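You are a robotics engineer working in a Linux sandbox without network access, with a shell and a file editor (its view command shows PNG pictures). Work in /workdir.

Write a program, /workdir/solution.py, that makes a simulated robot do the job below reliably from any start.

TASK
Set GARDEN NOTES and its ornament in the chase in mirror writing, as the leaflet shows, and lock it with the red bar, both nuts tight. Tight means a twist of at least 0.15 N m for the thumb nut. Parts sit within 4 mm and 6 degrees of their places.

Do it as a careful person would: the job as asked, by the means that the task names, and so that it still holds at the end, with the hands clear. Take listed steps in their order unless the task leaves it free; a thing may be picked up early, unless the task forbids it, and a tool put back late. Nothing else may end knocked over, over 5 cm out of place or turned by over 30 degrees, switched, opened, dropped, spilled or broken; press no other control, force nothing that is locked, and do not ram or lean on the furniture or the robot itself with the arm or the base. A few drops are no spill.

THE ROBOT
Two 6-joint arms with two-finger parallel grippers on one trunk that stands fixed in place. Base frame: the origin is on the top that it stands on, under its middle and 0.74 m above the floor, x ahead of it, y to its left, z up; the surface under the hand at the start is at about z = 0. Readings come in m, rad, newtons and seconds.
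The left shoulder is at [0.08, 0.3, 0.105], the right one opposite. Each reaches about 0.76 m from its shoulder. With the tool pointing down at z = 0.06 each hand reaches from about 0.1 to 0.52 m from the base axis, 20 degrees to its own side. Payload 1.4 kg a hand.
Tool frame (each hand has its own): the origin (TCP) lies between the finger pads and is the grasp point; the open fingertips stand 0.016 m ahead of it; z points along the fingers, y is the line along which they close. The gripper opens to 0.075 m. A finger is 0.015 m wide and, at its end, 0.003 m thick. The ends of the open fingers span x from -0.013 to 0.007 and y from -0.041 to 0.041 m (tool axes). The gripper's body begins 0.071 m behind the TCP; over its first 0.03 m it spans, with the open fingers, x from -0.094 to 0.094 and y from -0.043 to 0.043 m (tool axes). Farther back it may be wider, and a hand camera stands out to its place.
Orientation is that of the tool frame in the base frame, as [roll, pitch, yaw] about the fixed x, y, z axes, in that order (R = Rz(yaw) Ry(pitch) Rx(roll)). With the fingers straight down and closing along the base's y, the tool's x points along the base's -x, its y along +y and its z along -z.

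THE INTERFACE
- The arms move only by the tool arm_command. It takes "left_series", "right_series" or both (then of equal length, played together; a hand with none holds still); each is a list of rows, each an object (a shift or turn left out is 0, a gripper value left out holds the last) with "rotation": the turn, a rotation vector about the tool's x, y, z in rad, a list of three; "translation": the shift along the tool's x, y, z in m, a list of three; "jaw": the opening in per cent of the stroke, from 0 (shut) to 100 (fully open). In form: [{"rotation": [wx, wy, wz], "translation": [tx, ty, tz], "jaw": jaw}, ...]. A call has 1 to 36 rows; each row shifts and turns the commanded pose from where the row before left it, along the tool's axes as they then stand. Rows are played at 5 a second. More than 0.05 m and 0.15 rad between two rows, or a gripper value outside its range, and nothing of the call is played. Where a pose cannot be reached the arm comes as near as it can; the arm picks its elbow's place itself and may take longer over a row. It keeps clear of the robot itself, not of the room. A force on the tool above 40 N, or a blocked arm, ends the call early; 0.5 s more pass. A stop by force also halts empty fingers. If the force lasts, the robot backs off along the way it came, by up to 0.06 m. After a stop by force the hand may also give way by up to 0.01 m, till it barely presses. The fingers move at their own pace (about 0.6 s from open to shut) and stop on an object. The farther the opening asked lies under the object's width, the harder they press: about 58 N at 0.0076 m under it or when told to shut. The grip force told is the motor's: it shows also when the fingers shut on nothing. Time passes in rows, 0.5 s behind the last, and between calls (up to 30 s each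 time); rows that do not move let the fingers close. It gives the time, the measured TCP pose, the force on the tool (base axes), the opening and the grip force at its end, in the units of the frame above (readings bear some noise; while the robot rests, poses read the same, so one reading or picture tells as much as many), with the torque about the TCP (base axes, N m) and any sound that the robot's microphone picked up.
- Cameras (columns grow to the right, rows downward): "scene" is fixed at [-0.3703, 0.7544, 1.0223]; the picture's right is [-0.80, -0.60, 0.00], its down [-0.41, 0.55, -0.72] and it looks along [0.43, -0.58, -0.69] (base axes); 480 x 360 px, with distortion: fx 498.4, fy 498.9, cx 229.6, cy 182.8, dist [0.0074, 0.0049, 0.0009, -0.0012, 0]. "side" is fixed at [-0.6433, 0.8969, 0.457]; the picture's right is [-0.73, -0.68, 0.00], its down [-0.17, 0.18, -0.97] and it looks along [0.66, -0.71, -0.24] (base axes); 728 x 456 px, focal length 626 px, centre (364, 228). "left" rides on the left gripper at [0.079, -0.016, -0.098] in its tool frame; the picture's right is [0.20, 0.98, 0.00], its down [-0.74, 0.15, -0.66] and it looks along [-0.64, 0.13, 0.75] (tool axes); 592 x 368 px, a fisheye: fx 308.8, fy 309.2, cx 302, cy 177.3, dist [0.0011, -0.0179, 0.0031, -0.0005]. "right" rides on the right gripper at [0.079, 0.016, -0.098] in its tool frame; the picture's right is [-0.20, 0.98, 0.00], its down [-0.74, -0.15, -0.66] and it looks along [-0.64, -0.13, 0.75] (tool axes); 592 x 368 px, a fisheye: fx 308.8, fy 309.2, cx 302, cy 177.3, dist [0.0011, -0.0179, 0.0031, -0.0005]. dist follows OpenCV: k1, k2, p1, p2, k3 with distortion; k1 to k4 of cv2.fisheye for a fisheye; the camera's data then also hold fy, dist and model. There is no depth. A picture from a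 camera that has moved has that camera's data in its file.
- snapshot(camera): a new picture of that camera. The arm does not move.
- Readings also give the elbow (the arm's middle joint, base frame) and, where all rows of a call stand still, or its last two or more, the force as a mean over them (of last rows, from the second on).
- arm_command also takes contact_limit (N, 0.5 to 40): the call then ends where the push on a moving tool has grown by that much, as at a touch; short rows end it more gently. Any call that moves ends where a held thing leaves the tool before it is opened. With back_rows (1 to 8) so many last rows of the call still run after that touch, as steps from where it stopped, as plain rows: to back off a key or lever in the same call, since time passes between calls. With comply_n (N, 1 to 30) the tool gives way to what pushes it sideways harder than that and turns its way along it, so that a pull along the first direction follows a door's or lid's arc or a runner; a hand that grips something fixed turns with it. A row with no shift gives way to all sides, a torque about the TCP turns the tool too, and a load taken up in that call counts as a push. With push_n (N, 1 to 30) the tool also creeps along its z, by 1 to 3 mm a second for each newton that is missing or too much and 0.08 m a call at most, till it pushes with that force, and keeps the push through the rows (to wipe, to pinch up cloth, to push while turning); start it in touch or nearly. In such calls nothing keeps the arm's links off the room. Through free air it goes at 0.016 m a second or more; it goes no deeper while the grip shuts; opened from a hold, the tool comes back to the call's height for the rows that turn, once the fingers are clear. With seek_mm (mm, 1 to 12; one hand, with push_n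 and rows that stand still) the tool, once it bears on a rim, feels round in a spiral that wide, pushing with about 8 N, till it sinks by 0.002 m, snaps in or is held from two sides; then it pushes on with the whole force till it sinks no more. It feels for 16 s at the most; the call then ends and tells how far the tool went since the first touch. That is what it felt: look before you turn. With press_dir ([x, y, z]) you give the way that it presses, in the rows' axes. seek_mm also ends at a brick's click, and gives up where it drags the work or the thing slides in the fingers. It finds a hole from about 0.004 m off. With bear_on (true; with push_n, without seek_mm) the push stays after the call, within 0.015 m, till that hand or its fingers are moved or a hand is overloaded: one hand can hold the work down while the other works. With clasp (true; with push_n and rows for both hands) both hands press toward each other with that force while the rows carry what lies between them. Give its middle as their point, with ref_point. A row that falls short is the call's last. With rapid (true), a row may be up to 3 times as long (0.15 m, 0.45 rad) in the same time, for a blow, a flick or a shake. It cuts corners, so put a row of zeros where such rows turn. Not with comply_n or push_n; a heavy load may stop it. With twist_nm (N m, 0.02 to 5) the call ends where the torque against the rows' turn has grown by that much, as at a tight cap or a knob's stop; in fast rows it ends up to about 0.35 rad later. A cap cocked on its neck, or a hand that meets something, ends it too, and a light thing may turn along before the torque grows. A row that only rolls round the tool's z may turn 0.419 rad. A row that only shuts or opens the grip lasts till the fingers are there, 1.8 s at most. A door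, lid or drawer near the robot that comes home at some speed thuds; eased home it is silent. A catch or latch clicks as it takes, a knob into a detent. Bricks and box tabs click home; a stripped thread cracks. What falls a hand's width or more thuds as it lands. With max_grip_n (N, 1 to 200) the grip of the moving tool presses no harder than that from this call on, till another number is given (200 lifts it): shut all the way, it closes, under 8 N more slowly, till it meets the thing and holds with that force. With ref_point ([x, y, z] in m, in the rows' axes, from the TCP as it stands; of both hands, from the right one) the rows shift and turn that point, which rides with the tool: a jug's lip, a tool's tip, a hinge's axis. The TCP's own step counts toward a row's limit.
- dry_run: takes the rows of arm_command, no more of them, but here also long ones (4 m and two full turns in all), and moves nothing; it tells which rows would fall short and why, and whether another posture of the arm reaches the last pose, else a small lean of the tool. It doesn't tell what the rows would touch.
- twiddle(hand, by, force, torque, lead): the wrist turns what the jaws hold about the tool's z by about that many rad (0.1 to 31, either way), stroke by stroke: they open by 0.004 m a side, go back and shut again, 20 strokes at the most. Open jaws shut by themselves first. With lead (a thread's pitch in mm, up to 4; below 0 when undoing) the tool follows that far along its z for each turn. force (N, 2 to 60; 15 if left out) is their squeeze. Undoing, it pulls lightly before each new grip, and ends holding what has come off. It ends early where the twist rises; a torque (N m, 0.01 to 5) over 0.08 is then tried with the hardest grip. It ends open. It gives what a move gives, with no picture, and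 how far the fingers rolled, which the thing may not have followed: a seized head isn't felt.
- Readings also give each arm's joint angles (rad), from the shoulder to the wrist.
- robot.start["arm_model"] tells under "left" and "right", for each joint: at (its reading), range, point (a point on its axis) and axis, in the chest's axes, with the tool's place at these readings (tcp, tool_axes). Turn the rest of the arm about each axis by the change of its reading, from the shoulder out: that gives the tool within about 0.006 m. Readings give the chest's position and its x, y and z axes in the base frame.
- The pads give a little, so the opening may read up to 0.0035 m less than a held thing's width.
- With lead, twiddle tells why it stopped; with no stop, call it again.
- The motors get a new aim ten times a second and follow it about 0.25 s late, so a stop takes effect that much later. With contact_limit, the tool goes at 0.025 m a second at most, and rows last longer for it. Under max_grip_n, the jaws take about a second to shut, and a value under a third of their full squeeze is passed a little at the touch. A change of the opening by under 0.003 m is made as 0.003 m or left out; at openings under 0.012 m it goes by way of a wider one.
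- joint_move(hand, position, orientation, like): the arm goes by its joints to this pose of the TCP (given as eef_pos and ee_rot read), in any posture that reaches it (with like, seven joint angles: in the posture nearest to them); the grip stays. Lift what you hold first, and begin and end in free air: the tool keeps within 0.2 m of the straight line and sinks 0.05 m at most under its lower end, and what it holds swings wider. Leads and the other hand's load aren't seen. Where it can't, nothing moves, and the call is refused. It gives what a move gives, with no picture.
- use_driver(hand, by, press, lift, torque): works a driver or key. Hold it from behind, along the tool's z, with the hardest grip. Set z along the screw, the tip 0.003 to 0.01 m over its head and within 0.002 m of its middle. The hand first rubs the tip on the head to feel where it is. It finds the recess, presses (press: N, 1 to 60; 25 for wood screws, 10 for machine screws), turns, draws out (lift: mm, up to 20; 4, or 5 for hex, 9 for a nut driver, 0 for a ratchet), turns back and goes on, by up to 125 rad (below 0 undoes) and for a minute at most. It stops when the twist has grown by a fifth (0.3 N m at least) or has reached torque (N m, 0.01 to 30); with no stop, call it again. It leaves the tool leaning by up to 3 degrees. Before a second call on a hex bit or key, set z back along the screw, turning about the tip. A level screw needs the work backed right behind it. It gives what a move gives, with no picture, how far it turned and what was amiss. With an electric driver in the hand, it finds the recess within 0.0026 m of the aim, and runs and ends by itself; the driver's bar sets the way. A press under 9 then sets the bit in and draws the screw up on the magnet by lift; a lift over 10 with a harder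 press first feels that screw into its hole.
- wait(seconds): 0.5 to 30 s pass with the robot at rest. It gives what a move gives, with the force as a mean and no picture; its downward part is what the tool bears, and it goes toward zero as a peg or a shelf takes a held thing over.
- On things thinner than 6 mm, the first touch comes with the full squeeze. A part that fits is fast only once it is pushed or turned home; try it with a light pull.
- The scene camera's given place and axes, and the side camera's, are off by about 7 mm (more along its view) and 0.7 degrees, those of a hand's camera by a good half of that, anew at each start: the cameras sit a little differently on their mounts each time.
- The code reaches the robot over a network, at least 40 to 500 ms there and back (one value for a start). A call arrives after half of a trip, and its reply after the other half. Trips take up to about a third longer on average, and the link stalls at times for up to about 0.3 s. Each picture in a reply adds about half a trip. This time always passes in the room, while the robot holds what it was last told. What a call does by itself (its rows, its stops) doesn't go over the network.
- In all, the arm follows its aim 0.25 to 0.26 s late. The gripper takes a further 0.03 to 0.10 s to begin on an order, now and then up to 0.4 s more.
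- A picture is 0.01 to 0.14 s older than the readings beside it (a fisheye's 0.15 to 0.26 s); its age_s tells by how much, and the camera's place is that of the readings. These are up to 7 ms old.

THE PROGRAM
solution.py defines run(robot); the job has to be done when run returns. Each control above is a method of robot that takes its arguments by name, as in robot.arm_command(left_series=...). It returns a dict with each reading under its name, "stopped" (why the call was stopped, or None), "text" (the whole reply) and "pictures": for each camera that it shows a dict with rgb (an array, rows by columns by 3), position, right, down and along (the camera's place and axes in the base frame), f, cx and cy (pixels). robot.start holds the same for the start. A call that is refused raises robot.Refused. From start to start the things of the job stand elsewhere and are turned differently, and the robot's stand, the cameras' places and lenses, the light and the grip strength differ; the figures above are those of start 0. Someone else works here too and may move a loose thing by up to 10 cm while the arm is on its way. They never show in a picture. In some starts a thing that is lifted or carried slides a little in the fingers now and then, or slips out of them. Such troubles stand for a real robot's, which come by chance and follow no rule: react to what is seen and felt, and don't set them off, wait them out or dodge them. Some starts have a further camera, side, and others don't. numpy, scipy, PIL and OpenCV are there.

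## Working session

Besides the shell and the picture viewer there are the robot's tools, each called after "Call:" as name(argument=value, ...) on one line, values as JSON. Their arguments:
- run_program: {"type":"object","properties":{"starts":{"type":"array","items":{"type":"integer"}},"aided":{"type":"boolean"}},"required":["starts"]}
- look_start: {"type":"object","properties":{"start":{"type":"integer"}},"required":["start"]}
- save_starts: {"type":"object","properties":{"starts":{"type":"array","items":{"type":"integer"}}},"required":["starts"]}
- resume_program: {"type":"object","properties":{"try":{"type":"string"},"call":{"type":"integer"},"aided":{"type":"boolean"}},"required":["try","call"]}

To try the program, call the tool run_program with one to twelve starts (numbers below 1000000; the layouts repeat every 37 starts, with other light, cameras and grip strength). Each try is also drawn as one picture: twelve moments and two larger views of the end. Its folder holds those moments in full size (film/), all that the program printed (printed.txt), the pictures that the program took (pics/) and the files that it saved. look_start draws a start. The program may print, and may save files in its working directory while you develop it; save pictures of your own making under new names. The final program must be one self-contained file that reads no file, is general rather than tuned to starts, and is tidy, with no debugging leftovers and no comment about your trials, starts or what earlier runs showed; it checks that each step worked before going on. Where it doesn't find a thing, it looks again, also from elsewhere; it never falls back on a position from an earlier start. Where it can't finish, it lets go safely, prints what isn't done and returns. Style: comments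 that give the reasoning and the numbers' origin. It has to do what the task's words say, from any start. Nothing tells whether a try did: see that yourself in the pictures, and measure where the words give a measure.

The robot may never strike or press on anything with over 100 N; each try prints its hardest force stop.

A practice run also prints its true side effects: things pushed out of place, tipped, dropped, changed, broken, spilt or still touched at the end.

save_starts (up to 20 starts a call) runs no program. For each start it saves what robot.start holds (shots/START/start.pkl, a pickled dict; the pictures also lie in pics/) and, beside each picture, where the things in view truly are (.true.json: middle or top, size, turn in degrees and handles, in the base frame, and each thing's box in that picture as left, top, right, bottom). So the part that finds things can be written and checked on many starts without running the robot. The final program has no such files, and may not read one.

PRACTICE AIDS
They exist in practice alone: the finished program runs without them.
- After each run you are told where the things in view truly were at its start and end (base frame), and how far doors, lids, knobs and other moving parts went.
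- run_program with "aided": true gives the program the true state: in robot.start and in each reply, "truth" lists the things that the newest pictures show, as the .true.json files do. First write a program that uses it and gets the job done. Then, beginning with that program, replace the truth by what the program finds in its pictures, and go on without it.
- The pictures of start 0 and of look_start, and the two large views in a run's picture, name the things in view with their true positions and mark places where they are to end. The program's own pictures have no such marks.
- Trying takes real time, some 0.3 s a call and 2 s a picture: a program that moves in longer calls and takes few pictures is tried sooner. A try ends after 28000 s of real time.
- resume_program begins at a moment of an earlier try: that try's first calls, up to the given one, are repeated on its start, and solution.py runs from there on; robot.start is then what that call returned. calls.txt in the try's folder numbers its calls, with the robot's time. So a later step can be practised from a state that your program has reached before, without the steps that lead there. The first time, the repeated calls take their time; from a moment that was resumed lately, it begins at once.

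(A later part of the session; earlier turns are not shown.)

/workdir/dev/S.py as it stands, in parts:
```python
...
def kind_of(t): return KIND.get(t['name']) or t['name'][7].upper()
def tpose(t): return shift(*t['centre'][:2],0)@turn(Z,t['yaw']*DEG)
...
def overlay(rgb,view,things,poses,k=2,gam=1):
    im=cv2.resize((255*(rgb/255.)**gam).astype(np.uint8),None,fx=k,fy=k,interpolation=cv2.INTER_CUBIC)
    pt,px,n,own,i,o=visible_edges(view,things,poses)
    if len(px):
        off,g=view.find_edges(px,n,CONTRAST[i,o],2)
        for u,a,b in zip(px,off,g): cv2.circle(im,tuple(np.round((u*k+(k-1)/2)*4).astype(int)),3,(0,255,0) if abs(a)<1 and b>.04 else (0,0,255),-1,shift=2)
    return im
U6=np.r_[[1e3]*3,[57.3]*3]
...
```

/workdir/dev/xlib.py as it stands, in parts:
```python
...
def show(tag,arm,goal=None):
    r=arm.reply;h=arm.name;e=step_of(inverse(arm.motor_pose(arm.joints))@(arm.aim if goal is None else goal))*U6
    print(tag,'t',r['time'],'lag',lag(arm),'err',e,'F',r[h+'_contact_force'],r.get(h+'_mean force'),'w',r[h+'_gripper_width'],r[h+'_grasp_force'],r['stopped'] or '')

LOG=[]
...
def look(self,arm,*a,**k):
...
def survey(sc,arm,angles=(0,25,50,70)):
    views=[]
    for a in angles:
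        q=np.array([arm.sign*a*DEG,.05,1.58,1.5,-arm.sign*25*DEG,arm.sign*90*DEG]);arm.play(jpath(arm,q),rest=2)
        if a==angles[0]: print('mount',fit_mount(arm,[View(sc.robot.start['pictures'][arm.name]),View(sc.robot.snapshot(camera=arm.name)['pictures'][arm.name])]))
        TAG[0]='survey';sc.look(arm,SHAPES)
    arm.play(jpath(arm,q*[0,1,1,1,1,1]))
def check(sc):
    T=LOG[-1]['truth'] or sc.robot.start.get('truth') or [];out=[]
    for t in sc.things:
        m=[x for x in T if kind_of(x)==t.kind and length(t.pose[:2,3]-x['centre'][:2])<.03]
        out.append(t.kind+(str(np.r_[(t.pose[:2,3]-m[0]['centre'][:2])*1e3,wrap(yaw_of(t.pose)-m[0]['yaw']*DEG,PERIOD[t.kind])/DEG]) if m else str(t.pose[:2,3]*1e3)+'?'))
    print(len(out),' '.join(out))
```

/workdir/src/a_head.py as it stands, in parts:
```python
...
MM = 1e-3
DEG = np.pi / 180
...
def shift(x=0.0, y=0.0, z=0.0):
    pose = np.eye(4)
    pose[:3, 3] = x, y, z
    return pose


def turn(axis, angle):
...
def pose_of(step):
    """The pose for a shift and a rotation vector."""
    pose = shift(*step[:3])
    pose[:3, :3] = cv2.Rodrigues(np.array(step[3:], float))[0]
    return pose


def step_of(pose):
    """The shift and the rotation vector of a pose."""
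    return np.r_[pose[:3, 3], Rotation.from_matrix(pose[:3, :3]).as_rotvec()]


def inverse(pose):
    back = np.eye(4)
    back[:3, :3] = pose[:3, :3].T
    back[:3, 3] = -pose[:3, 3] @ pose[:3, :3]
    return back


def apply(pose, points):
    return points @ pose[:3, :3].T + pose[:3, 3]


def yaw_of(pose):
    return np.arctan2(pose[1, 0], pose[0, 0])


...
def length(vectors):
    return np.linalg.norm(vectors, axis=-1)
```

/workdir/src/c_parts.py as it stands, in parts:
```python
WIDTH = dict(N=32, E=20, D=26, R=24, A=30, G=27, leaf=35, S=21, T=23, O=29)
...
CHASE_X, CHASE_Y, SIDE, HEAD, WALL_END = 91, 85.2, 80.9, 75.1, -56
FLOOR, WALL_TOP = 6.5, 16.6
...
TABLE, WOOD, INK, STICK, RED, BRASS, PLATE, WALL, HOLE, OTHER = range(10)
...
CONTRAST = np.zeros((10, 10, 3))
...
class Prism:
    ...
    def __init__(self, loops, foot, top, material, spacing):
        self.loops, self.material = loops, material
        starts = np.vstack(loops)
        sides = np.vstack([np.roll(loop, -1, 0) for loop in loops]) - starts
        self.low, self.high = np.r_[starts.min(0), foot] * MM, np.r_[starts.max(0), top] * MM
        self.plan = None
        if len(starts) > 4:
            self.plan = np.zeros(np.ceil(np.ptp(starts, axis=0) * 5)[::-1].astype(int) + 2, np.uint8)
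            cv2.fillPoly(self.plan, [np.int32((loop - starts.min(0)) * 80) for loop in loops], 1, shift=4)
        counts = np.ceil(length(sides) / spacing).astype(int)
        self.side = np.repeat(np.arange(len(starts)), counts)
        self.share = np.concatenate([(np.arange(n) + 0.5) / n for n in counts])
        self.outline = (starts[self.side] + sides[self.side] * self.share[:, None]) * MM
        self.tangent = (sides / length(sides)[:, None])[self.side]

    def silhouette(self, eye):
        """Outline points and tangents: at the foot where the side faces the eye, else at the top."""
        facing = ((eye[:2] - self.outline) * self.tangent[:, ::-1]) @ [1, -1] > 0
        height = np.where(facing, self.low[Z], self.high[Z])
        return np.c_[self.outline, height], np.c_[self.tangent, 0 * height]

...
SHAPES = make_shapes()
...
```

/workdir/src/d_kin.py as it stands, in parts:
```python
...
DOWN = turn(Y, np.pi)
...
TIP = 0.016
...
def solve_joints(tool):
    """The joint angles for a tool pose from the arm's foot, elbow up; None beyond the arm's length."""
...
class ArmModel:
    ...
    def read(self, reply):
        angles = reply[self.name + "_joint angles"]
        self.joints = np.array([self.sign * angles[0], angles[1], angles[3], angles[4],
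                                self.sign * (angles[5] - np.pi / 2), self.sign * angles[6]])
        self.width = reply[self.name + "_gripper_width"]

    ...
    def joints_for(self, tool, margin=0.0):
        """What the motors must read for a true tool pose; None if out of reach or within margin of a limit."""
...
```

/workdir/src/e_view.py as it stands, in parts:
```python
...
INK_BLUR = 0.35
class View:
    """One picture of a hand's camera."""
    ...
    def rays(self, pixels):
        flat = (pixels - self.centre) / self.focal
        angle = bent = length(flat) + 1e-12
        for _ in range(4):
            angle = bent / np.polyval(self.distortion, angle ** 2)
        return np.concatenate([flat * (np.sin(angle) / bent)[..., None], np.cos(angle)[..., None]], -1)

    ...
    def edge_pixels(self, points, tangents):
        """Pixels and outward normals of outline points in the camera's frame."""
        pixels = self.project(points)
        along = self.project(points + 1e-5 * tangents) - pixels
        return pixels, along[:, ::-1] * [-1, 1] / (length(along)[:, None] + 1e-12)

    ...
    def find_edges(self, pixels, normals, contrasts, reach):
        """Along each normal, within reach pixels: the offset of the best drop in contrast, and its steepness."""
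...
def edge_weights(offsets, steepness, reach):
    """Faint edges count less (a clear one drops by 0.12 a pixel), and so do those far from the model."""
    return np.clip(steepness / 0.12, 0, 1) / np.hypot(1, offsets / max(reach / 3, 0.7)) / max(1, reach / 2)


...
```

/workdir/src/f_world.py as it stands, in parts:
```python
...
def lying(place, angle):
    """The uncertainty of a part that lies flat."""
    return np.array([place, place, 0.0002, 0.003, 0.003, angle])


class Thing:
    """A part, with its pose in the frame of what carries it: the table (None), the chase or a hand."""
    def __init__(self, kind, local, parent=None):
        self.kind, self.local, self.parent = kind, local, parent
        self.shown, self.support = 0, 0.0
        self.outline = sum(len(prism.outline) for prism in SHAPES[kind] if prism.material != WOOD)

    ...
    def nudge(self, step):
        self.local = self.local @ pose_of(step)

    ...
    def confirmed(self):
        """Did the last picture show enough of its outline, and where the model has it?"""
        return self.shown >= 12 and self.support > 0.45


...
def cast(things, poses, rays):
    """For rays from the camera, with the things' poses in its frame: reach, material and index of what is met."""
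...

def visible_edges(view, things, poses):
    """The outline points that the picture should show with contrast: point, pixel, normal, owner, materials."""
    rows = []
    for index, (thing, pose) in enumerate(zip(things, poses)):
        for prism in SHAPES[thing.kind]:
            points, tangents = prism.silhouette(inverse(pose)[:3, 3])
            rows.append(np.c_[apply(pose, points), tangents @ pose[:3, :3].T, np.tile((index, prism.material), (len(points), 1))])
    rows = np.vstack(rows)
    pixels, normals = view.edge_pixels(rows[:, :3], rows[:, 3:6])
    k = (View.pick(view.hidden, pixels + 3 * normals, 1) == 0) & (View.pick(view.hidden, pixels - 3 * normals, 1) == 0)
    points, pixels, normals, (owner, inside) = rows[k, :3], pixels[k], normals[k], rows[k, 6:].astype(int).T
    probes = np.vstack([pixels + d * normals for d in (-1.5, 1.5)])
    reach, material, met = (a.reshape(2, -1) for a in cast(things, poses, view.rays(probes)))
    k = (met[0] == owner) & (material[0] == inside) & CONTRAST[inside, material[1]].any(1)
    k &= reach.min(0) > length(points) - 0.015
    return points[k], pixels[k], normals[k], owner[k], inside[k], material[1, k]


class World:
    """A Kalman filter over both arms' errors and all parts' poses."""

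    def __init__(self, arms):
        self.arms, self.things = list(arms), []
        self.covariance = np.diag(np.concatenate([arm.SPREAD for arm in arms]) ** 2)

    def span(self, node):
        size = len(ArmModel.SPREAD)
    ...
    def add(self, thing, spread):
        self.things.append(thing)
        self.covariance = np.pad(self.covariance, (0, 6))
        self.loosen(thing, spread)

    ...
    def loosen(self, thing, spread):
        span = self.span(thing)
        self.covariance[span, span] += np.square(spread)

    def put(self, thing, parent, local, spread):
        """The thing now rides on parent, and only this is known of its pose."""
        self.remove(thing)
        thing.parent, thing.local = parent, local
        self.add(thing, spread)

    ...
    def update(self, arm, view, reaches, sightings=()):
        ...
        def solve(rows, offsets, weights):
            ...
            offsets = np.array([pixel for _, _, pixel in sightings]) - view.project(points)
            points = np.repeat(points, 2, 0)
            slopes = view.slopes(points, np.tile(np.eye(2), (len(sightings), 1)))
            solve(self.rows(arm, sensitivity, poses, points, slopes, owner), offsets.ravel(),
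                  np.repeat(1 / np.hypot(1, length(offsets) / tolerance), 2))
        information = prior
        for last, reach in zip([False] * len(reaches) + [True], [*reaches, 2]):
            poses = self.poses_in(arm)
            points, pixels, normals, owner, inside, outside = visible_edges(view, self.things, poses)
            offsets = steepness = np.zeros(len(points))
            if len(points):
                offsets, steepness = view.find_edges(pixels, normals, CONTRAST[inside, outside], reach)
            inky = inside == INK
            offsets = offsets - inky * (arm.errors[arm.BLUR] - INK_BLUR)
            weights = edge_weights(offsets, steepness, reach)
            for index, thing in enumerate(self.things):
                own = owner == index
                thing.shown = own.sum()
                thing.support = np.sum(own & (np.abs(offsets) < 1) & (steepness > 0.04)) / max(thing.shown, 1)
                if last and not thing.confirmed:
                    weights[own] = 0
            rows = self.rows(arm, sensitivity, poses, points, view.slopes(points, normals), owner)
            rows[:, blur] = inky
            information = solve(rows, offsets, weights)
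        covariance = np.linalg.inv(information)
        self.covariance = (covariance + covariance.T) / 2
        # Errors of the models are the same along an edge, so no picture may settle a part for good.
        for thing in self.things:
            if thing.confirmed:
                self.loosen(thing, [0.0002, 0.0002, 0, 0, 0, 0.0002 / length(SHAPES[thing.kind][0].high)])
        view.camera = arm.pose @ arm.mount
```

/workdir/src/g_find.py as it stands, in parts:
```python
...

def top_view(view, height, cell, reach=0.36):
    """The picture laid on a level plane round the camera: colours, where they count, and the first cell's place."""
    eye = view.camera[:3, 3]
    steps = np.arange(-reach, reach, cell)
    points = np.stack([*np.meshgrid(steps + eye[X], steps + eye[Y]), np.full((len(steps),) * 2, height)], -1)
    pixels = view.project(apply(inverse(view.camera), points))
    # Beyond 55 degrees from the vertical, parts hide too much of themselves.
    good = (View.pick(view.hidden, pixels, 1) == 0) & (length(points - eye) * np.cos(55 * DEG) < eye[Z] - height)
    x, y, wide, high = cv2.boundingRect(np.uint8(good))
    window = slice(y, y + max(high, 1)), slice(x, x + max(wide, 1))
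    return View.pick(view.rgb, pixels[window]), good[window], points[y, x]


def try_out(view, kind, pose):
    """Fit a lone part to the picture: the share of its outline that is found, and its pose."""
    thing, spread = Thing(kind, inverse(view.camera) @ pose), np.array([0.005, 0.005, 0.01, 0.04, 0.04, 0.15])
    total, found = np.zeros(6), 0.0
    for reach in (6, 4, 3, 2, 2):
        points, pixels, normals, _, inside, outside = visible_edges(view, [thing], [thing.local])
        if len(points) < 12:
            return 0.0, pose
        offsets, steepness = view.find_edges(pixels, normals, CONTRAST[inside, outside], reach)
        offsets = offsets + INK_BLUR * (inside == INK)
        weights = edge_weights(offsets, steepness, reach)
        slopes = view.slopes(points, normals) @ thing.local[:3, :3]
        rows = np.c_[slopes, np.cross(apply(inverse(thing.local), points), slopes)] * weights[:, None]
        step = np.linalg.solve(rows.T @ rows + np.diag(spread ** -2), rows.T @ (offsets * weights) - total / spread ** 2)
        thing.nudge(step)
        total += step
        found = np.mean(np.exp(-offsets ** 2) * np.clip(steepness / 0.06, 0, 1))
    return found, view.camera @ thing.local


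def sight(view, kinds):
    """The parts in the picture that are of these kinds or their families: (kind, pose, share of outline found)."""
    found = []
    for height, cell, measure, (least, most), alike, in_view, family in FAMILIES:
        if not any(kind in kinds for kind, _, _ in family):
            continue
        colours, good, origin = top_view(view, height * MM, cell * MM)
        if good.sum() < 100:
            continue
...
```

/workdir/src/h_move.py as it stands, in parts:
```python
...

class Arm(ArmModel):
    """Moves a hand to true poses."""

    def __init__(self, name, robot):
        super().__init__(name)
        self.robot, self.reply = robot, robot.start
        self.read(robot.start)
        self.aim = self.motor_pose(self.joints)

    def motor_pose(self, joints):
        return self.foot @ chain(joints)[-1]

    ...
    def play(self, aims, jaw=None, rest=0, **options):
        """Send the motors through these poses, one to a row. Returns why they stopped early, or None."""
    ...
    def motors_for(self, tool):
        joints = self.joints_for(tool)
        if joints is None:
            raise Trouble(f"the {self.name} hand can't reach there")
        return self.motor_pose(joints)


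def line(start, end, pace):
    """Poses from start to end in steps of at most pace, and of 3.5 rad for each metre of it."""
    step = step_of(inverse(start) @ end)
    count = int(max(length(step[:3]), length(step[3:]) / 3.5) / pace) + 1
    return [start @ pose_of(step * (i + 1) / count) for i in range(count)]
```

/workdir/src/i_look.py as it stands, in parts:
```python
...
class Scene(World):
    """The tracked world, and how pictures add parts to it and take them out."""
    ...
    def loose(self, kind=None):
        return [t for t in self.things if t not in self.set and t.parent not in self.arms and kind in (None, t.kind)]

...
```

View /tmp/m1.png

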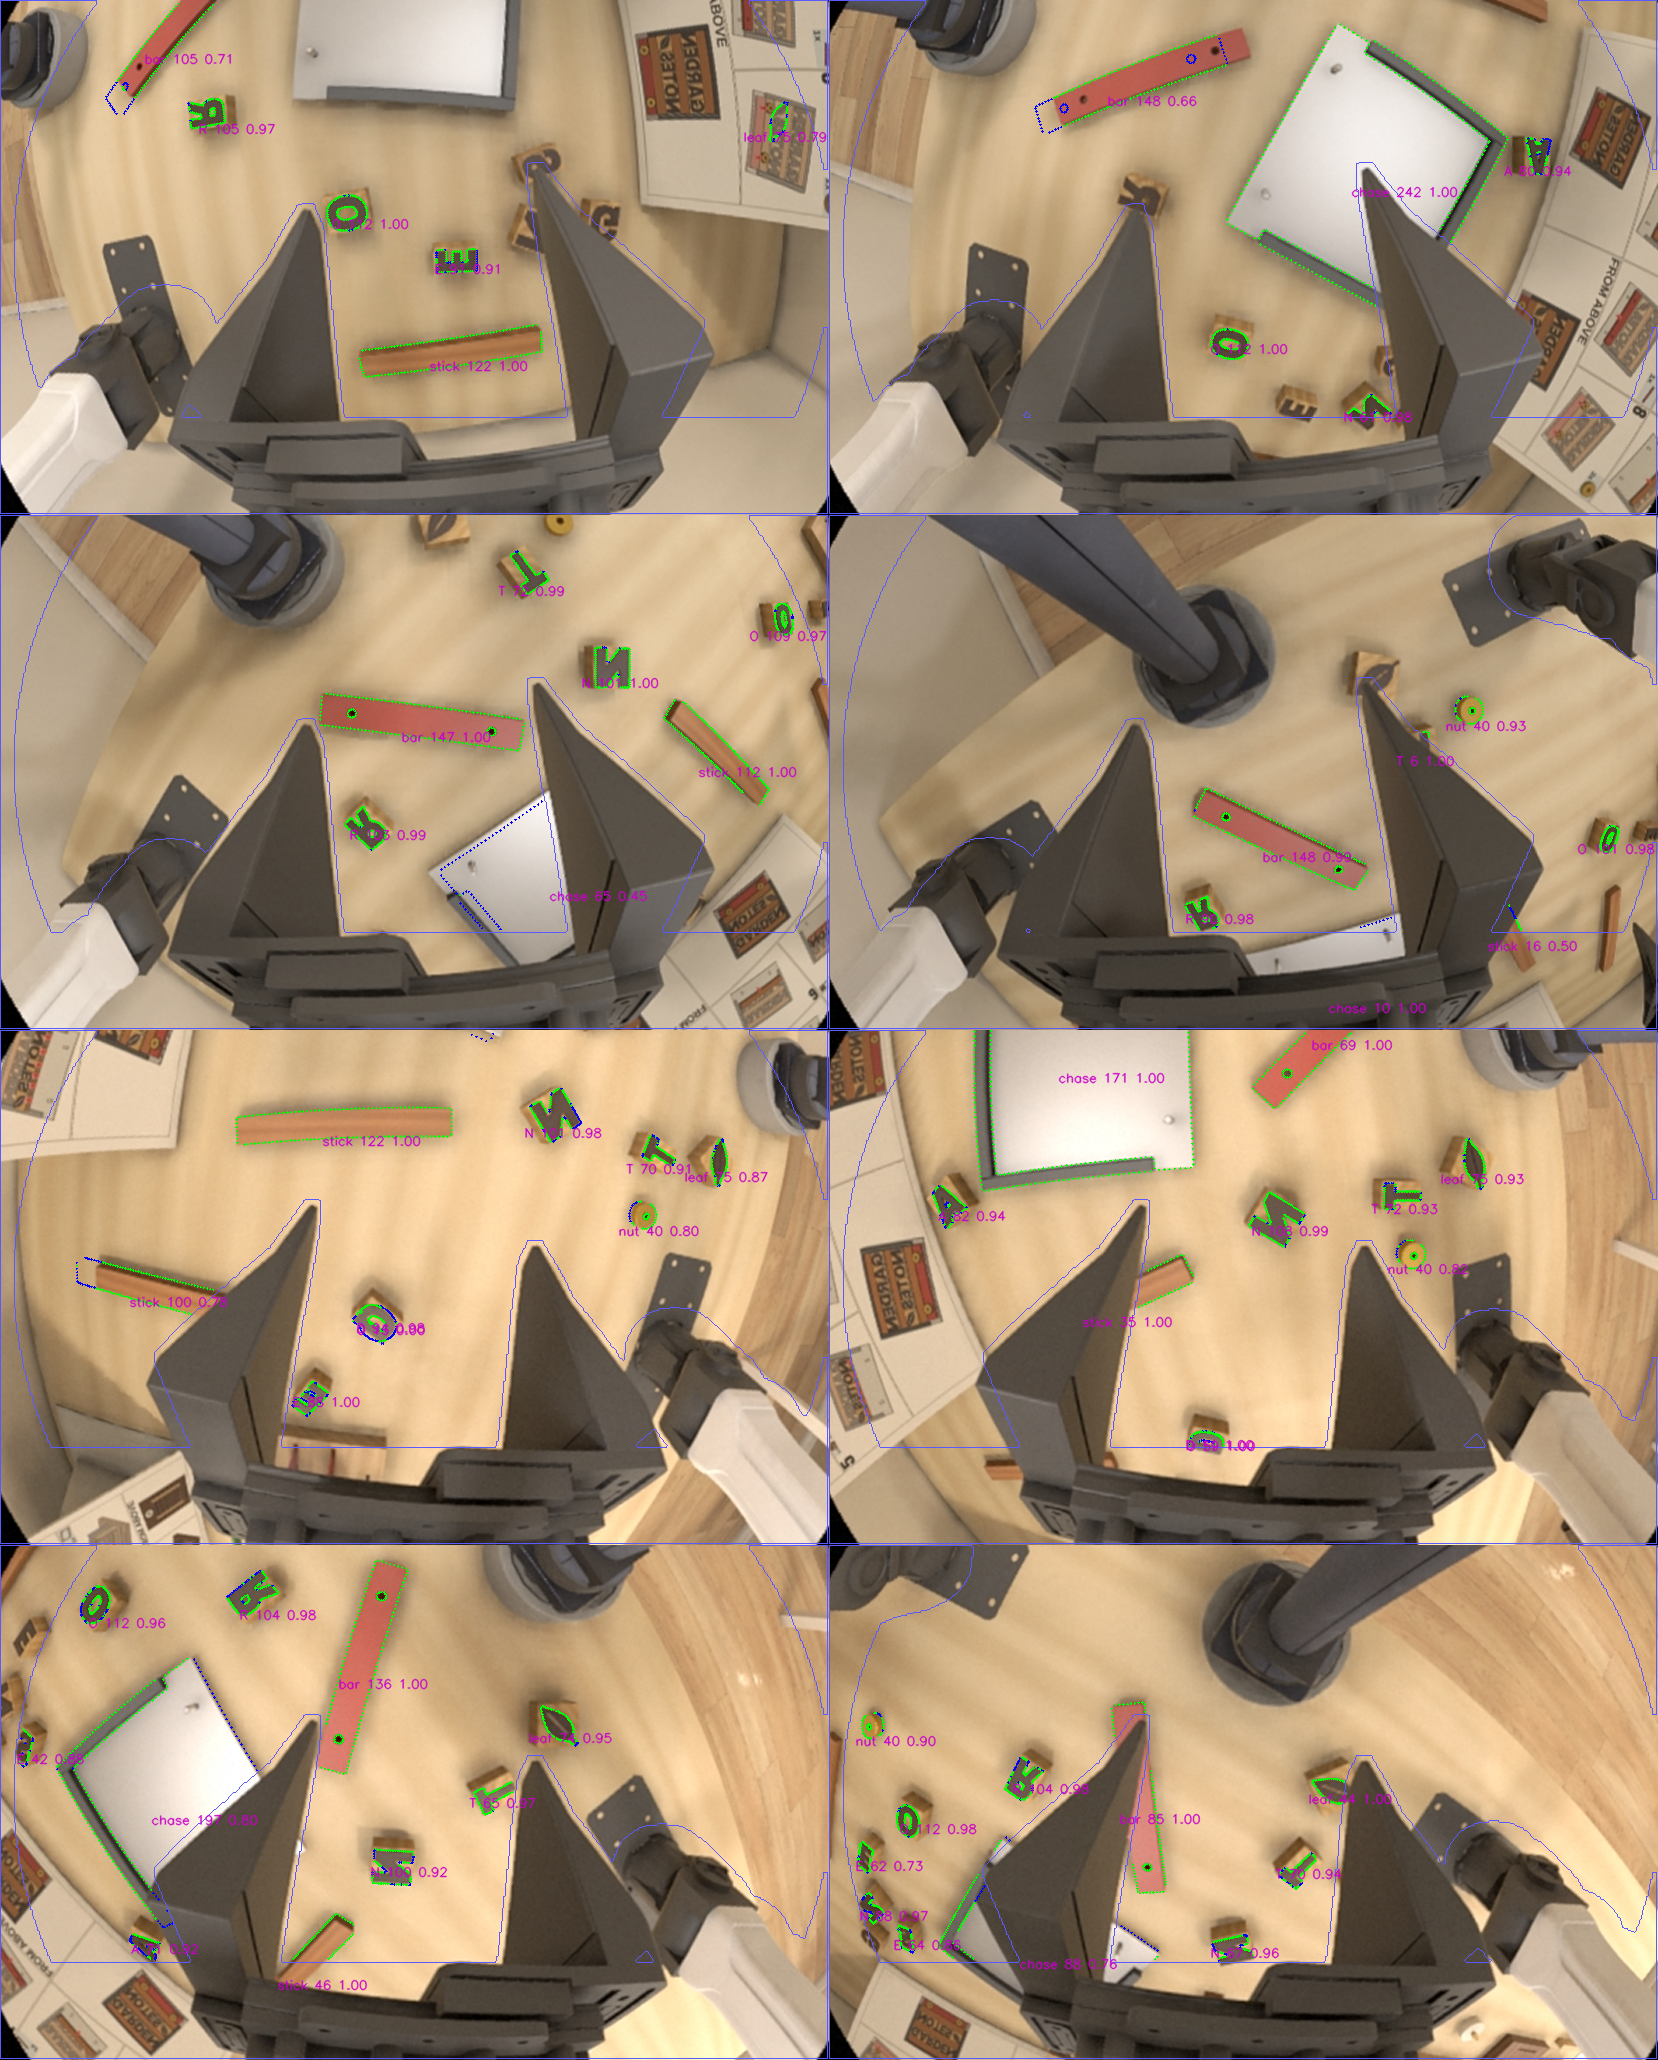

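```bash
cd /workdir; python3 - <<'E'
s=open('src/f_world.py').read()
i=s.index('def visible_edges');j=s.index('class World')
s=s[:i]+'''class Edges:
    """The points of the things' outlines that a picture should show, and what it shows there."""

    def __init__(self, view, things, poses, reach, blur=INK_BLUR):
        rows = []
        for index, (thing, pose) in enumerate(zip(things, poses)):
            for prism in SHAPES[thing.kind]:
                points, tangents = prism.silhouette(inverse(pose)[:3, 3])
                labels = np.tile((index, prism.material), (len(points), 1))
                rows.append(np.c_[apply(pose, points), tangents @ pose[:3, :3].T, labels, prism.quarter])
        rows = np.vstack(rows)
        pixels, normals = view.edge_pixels(rows[:, :3], rows[:, 3:6])
        k = np.flatnonzero(View.pick(view.hidden, pixels[:, None] + [[-3], [3]] * normals[:, None], 1).max(1) == 0)
        probes = np.vstack([pixels[k] + d * normals[k] for d in (-1.5, 1.5)])
        depth, material, met = (a.reshape(2, -1) for a in cast(things, poses, view.rays(probes)))
        owner, inside, quarter = rows[k, 6:].astype(int).T
        contrasts = CONTRAST[inside, material[1]]
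        clear = (met[0] == owner) & (material[0] == inside) & contrasts.any(1) & (depth.min(0) > length(rows[k, :3]) - 0.015)
        k = k[clear]
        self.points, self.pixels, self.normals = rows[k, :3], pixels[k], normals[k]
        self.owner, self.quarter, self.inky = owner[clear], quarter[clear], inside[clear] == INK
        self.offsets = self.steepness = np.zeros(0)
        if len(k):
            self.offsets, self.steepness = view.find_edges(self.pixels, self.normals, contrasts[clear], reach)
        self.offsets = self.offsets + blur * self.inky
        self.weights = edge_weights(self.offsets, self.steepness, reach)
        self.slopes = view.slopes(self.points, self.normals)

    def support(self, index):
        """How well a thing's outline is found, from 0 to 1, and how many of its four sides show.

        A stick that is misplaced lengthwise still fits along its long sides, so the worst side counts half."""
        own = self.owner == index
        fit = np.exp(-(self.offsets[own] / 1.2) ** 2) * np.clip(self.steepness[own] / 0.06, 0, 1)
        sides = [fit[self.quarter[own] == q].mean() for q in range(4) if np.sum(self.quarter[own] == q) >= 4]
        return ((fit.mean() + min(sides)) / 2 if sides else 0.0), len(sides)


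'''+s[j:]
i=s.index('            points, pixels, normals, owner, inside, outside = visible_edges');j=s.index('        covariance = np.linalg.inv(information)')
s=s[:i]+'''            edges = Edges(view, self.things, poses, reach, INK_BLUR - arm.errors[arm.BLUR])
            for index, thing in enumerate(self.things if reach == 2 else ()):
                thing.shown, (thing.support, thing.sides) = np.sum(edges.owner == index), edges.support(index)
                if last and not thing.confirmed:
                    edges.weights[edges.owner == index] = 0
            rows = self.rows(arm, sensitivity, poses, edges.points, edges.slopes, edges.owner)
            rows[:, blur] = edges.inky
            information = solve(rows, edges.offsets, edges.weights)
'''+s[j:]
s=s.replace("self.shown, self.support = 0, 0.0","self.shown, self.support, self.sides = 0, 0.0, 0")
s=s.replace("return self.shown >= 12 and self.support > 0.45","return self.shown >= 12 and self.support > 0.5")
open('src/f_world.py','w').write(s)
s=open('src/c_parts.py').read()
s=s.replace("        self.tangent = (sides / length(sides)[:, None])[self.side]\n","        self.tangent = (sides / length(sides)[:, None])[self.side]\n        self.quarter = np.rint(np.arctan2(*self.tangent.T) / (np.pi / 2)) % 4\n")
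open('src/c_parts.py','w').write(s)
s=open('src/g_find.py').read()
i=s.index('    total, found = np.zeros(6), 0.0');j=s.index('def sight(')
s=s[:i]+'''    total = np.zeros(6)
    for reach in (8, 5, 3, 2, 2):
        edges = Edges(view, [thing], [thing.local], reach)
        slopes = edges.slopes @ thing.local[:3, :3]
        rows = np.c_[slopes, np.cross(apply(inverse(thing.local), edges.points), slopes)] * edges.weights[:, None]
        step = np.linalg.solve(rows.T @ rows + np.diag(spread ** -2),
                               rows.T @ (edges.offsets * edges.weights) - total / spread ** 2)
        thing.nudge(step)
        total += step
    support, sides = edges.support(0)
    return support * (sides == 4), view.camera @ thing.local


'''+s[j:]
s=s.replace('''    # Beyond 55 degrees from the vertical, parts hide too much of themselves.
    good = (View.pick(view.hidden, pixels, 1) == 0) & (length(points - eye) * np.cos(55 * DEG) < eye[Z] - height)''','''    # Beyond 55 degrees from the vertical parts hide too much of themselves, and beyond 0.42 m they are too small.
    good = (View.pick(view.hidden, pixels, 1) == 0) & (length(points - eye) < min(0.42, (eye[Z] - height) / np.cos(55 * DEG)))''').replace("reach=0.36","reach=0.3")
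open('src/g_find.py','w').write(s)
s=open('dev/S.py').read()
s=s.replace('''    pt,px,n,own,i,o=visible_edges(view,things,poses)
    if len(px):
        off,g=view.find_edges(px,n,CONTRAST[i,o],2)
        for u,a,b in zip(px,off,g):''','''    e=Edges(view,things,poses,2)
    if len(e.pixels):
        for u,a,b in zip(e.pixels,e.offsets,e.steepness):''')
open('dev/S.py','w').write(s)
s=open('src/h_move.py').read()
s=s.replace('''

def line(start, end, pace):''','''
    def glide(self, *tools, pace=0.02, **options):
        """Go straight from one true pose to the next."""
        aims = [self.aim]
        for tool in tools:
            aims += line(aims[-1], self.motors_for(tool), pace)
        return self.play(aims[1:], **options)

    def settle(self, tool, pace=0.02, strength=2.5, **options):
        """Go there and shake the joints ever less, which leaves each in the middle of its friction's dead band."""
        aim = self.motors_for(tool)
        joints = self.joints_for(tool)
        shakes = [self.motor_pose(joints + DEAD_BAND * size * (-1) ** i)
                  for i, size in enumerate(np.linspace(strength, 0.6, int(strength * 5)))]
        return self.play(line(self.aim, aim, pace) + shakes + [aim], **options)

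    def swing(self, joints, pace=0.03, **options):
        """Go by the joints, so that none passes a limit, with the height changing evenly."""
        start = solve_joints(inverse(self.foot) @ self.aim)
        heights = self.aim[Z, 3], self.motor_pose(joints)[Z, 3]
        for count in itertools.count(1):
            aims = [self.motor_pose(start + (joints - start) * share) for share in np.arange(count + 1) / count]
            for aim, height in zip(aims, np.linspace(*heights, count + 1)):
                aim[Z, 3] = height
            if all(len(line(a, b, pace)) == 1 for a, b in zip(aims, aims[1:])):
                return self.play(aims[1:], **options)


def line(start, end, pace):''').replace('''class Arm(ArmModel):''','''# How far each joint rests from its aim through friction, as its readings show.
DEAD_BAND = np.array([2, 5, 5, 9.5, 4.5, 9]) * 1e-3


class Arm(ArmModel):''')
open('src/h_move.py','w').write(s)
E
cat >> dev/xlib.py <<'E'
def seed(sc):
    for t in sc.robot.start['truth']: sc.add(Thing(kind_of(t),tpose(t)),lying(.0004,.006))
def grip(tip,yaw,tilt): return shift(0,0,tip*MM)@turn(Z,yaw)@turn(Y,tilt)@DOWN@shift(0,0,-TIP)
def up(T,d): return shift(0,0,d*MM)@T
def plan(arm,src,dst,tip,yaws=(0,np.pi)):
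    best=[]
    for tilt in sorted(range(-30,31,5),key=abs):
        for y in yaws:
            g=grip(tip,y,tilt*DEG)
            for d in dst:
                if all(arm.joints_for(up(T@g,z),.06) is not None for T in (src,d) for z in (0,45)): return g,d
def rel(sc,t,ref):
    return step_of(inverse(ref)@t.pose)*U6
def tru(sc,t,ref=None):
    T=LOG[-1]['truth'] or [];m=sorted([x for x in T if kind_of(x)==t.kind],key=lambda x:length(t.pose[:2,3]-x['centre'][:2]))
    c=[x for x in T if kind_of(x)=='chase']
    if not m: return None
    x=m[0];p=tpose(x) if not c else inverse(tpose(c[0]))@tpose(x)
    return 'chase' if c else 'base',p[:2,3]*1e3,round(yaw_of(p)/DEG),x['tilt'],x['foot_top_z'],(c[0]['centre'][:2],c[0]['yaw']) if c else ''
def pick(sc,arm,t,g,span):
    arm.swing(arm.joints_for(up(t.pose@g,45)),jaw=(span+14)*MM,rest=1);TAG[0]='hover '+t.kind;sc.look(arm)
    arm.settle(up(t.pose@g,SHAPES[t.kind][-1].high[2]*1e3-g[2,3]*1e3+16+5));TAG[0]='near';sc.look(arm);print('near err',step_of(inverse(t.pose@g)@arm.pose)*U6)
    arm.settle(t.pose@g,strength=2);TAG[0]='at';sc.look(arm);print('at err',step_of(inverse(t.pose@g)@arm.pose)*U6)
    arm.play([],jaw=0,rest=2);show('shut',arm)
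    loc=inverse(arm.pose)@t.pose;e=step_of(g@loc);e[[1,3,5]]=0
    sc.put(t,arm,inverse(g)@pose_of(e),[.001,.0004,.001,.01,.02,.01]);l0=t.local
    arm.glide(up(arm.pose,42),rest=1);show('lift',arm);TAG[0]='lifted';sc.look(arm);print('held',e*U6,step_of(g@t.local)*U6,t.shown,'%.2f'%t.support)
def release(sc,arm,t,ch,span,opening=4):
    arm.play([],jaw=(span+opening)*MM,rest=2);show('open',arm);e=inverse(ch.pose)@t.pose
    sc.put(t,ch,shift(*e[:2,3],FLOOR*MM)@turn(Z,yaw_of(e)),lying(.002,.03));sc.set.append(t)
    arm.glide(up(arm.pose,40),rest=1);TAG[0]='released';sc.look(arm);print('PLACED',t.kind,rel(sc,t,ch.pose),t.shown,'%.2f'%t.support,tru(sc,t))
E
cat > dev/x3.py <<'E'
def run(robot):
    sc=Scene(robot);arm,left=sc.arms;seed(sc)
    left.swing(np.array([0,-.5,2.1,1.5,0,0]))
    survey(sc,arm,(15,40,60));check(sc)
    ch=sc.loose('chase')[0];C=lambda x,y,z=0:ch.pose@shift(x*MM,y*MM,(FLOOR+z)*MM)
    # stick
    t=min(sc.loose('stick'),key=lambda t:t.pose[1,3]);y=HEAD-10.5-6
    g,d=plan(arm,t.pose,[C(0,y),C(0,y)@turn(Z,np.pi)],5);fl=inverse(C(0,y))@d;print(step_of(g)*U6)
    pick(sc,arm,t,g,21);H=lambda T:T@fl@inverse(t.local)
    arm.swing(arm.joints_for(H(C(0,y,35))),rest=1);TAG[0]='over';sc.look(arm)
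    for z in (16,13):
        arm.settle(H(C(0,y,z)));sc.look(arm);print('over',rel(sc,t,C(0,y,z)@fl),step_of(g@t.local)*U6)
    arm.glide(H(C(0,y,-1)),pace=.003,contact_limit=4);show('down',arm);sc.look(arm);print('down',rel(sc,t,C(0,y)@fl))
    o=inverse(ch.pose)@arm.pose;release(sc,arm,t,ch,21)
    arm.glide(ch.pose@shift(0,-.018,.02)@o,jaw=0,rest=3);arm.glide(ch.pose@shift(0,-.018,0.001)@o,rest=1);show('behind',arm)
    for i in range(14):
        arm.glide(ch.pose@shift(0,-.014+i*.0015,0.001)@o);show('push %d %s'%(i,(inverse(ch.pose)@arm.pose)[:3,3]*1e3),arm)
    arm.glide(ch.pose@shift(0,-.012,0.001)@o,ch.pose@shift(0,-.012,0.05)@o,rest=1);sc.loosen(t,lying(.005,.03));sc.loosen(ch,lying(.003,.02));sc.look(arm,reaches=(20,12,6,4,2));print('PUSHED',rel(sc,t,ch.pose),tru(sc,t))
    x=-SIDE;y=HEAD-21-17
    for k in 'NEDRAGSO':
        w=WIDTH[k];c=[(t,plan(arm,t.pose,[C(x+w/2,y)]+[C(x+w/2,y)@turn(Z,np.pi)]*(k in 'NO'),14)) for t in sc.loose(k)];c=[a for a in c if a[1] and a[0].pose[1,3]>-.4]
        if not c or x+w>SIDE: print('skip',k);continue
        t,(g,d)=c[0];x0=x+w/2;x+=w;fl=inverse(C(x0,y))@d;print('==',k,step_of(g)*U6)
        pick(sc,arm,t,g,34)
        arm.swing(arm.joints_for(H(C(x0+3,y-2.5,35))),rest=1);TAG[0]='over';sc.look(arm)
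        arm.settle(H(C(x0+3,y-2.5,27)));sc.look(arm);print('over',rel(sc,t,C(x0+3,y-2.5,27)@fl),step_of(g@t.local)*U6)
        arm.settle(H(C(x0+3,y-2.5,2)),strength=1.6);show('low',arm);TAG[0]='low';sc.look(arm);print('low',rel(sc,t,C(x0+3,y-2.5,2)@fl),step_of(g@t.local)*U6)
        arm.glide(H(C(x0-2,y+1.5,1)),pace=.002,rest=1);show('slid',arm);TAG[0]='slid';sc.loosen(ch,lying(.0005,.003));sc.look(arm);print('slid',rel(sc,t,C(x0,y)@fl),step_of(g@t.local)*U6)
        arm.glide(H(C(x0,y,-1)),pace=.002);show('set',arm);release(sc,arm,t,ch,34);print('want',x0,y)
E
dev/build.sh dev/xlib.py dev/x3.py
```

```text
(no output)
```

Call:
run_program(starts=[0], aided=true)

```text
start 0: the program crashed; ended at 129 s after 87 calls; force stops 0; side effects: type stick2 is still touched; picture: runs/011_start0/film.png
truly, at the start (base frame, m): type chase middle [0.375, -0.03, 0.013], turned -90.0 degrees; spacing stick middle [0.314, 0.156, 0.007], turned 1.0 degrees; letter g block middle [0.253, -0.224, 0.012], turned -4.0 degrees; letter a block middle [0.477, 0.105, 0.012], turned 167.0 degrees; letter r block middle [0.124, -0.184, 0.012], turned 136.0 degrees; letter d block middle [0.185, 0.041, 0.012], turned -117.0 degrees; letter e block middle [0.271, 0.222, 0.012], turned 113.0 degrees; letter n block middle [0.421, -0.417, 0.012], turned -118.0 degrees; spacing stick middle [0.332, 0.347, 0.007], turned 173.0 degrees; letter n block middle [0.118, -0.011, 0.012], turned 47.0 degrees; letter o block middle [0.497, -0.15, 0.012], turned -58.0 degrees; letter t block middle [0.423, 0.239, 0.012], turned -170.0 degrees; letter e block middle [0.397, -0.163, 0.012], turned -150.0 degrees; letter s block middle [0.123, -0.074, 0.012], turned -45.0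 degrees; leaf block middle [0.242, -0.083, 0.012], turned 63.0 degrees; spacing stick middle [0.457, -0.273, 0.007], turned -78.0 degrees
truly, at the end (base frame, m): type chase middle [0.375, -0.03, 0.013], turned -90.0 degrees; spacing stick middle [0.314, 0.156, 0.007], turned 1.0 degrees; letter g block middle [0.253, -0.224, 0.012], turned -4.0 degrees; letter a block middle [0.477, 0.105, 0.012], turned 167.0 degrees; letter r block middle [0.124, -0.184, 0.012], turned 136.0 degrees; letter d block middle [0.185, 0.041, 0.012], turned -117.0 degrees; letter e block middle [0.271, 0.222, 0.012], turned 113.0 degrees; letter n block middle [0.421, -0.417, 0.012], turned -118.0 degrees; spacing stick middle [0.332, 0.347, 0.007], turned 173.0 degrees; letter n block middle [0.412, 0.035, 0.019], turned 90.0 degrees; letter o block middle [0.497, -0.15, 0.012], turned -58.0 degrees; letter t block middle [0.423, 0.239, 0.012], turned -170.0 degrees; letter e block middle [0.412, 0.008, 0.019], turned -90.0 degrees; letter s block middle [0.123, -0.074, 0.012], turned -45.0 degrees; leaf block middle [0.242, -0.083, 0.012], turned 63.0 degrees; spacing stick middle [0.44, -0.03, 0.014], turned 90.0 degrees
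7.8 lag [  0.8  -9.1  21.  -20.7  -2.9  -1.6] err [-1.1  0.   1.2  0.2 -0.5 -0.2] F [1.7, 2.8, 4.0] [2.06, 2.66, 5.23] w 0.0378 0.0 
PLACED N [ -65.2   36.9    6.6   -0.1   -0.  -179.6] 116 0.78 ('chase', array([-65.,  36.]), 180, 0, [0.008, 0.031], ([0.375, -0.03], -90.0))
want -64.9 37.099999999999994
== E [   1.4   -0.    29.9 -179.8    0.     7.9]
near err [ -2.4  -0.2 -13.8   0.3   0.1   0.2]
at err [-0.4 -0.1 -0.1  0.3  0.1  0.4]
shut t 111.9 lag [ 1.  -2.5  3.  -2.8 -3.7 -4.1] err [-0.1  0.8 -0.1 -0.2 -0.2 -0.3] F [3.0, 2.2, 2.5] [1.94, 1.22, 2.14] w 0.0329 58.1 
lift t 113.5 lag [-0.4 -7.6  1.5  8.3 -0.1  0.6] err [ 1.8  0.1 -2.6 -0.   0.1  0.1] F [1.1, 0.7, -0.9] None w 0.0329 58.5 
held [0.5 0.  0.2 0.  0.  0. ] [0.7 0.2 0.9 0.1 1.  0.2] 59 0.75
over [ 0.6 -0.6 -3.2 -0.3  0.3 -0. ] [-0.2  0.1  0.9  0.2  2.3  0.5]
low t 124.2 lag [ 3.4 -6.2 12.  -3.1 -0.2  0.5] err [-0.2  2.3  0.  -0.1  0.1 -0.2] F [0.2, 0.6, 0.2] None w 0.0329 58.5 
low [-1.3  0.8  1.   0.1  0.1  0.1] [-0.4  0.2  0.8  0.2  2.2  0.5]
slid t 126.2 lag [  0.5  -0.8   6.  -13.9  -2.    2.5] err [-1.8 -1.   1.5  0.3 -0.4  0.1] F [-3.8, -4.4, -0.2] None w 0.0329 57.8 
slid [ 0.9  0.2  2.6 -0.3 -0.5  0.3] [-0.5  0.2  0.9  0.1  2.2  0.7]
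set t 127.7 lag [  0.7 -17.1  38.7 -34.   -3.4   4.8] err [-1.1  0.4  2.1  0.4 -0.6  0.2] F [-1.2, -0.4, 4.6] None w 0.0329 57.7 
open t 128.9 lag [ -1.3 -17.1  37.7 -26.   -3.4   2.8] err [ 0.8  0.9  1.6  0.1 -0.4  0.2] F [1.5, 0.9, 2.6] [-0.42, -0.48, 1.85] w 0.038 0.1 
Traceback (most recent call last):
  File "solution.py", line 1018, in run
    arm.glide(H(C(x0,y,-1)),pace=.002);show('set',arm);release(sc,arm,t,ch,34);print('want',x0,y)
                                                       ~~~~~~~^^^^^^^^^^^^^^^^
  File "solution.py", line 989, in release
    arm.glide(up(arm.pose,40),rest=1);TAG[0]='released';sc.look(arm);print('PLACED',t.kind,rel(sc,t,ch.pose),t.shown,'%.2f'%t.support,tru(sc,t))
    ~~~~~~~~~^^^^^^^^^^^^^^^^^^^^^^^^
  File "solution.py", line 826, in glide
    aims += line(aims[-1], self.motors_for(tool), pace)
                           ~~~~~~~~~~~~~~~^^^^^^
  File "solution.py", line 819, in motors_for
    raise Trouble(f"the {self.name} hand can't reach there")
<run_path>.Trouble: the right hand can't reach there
```

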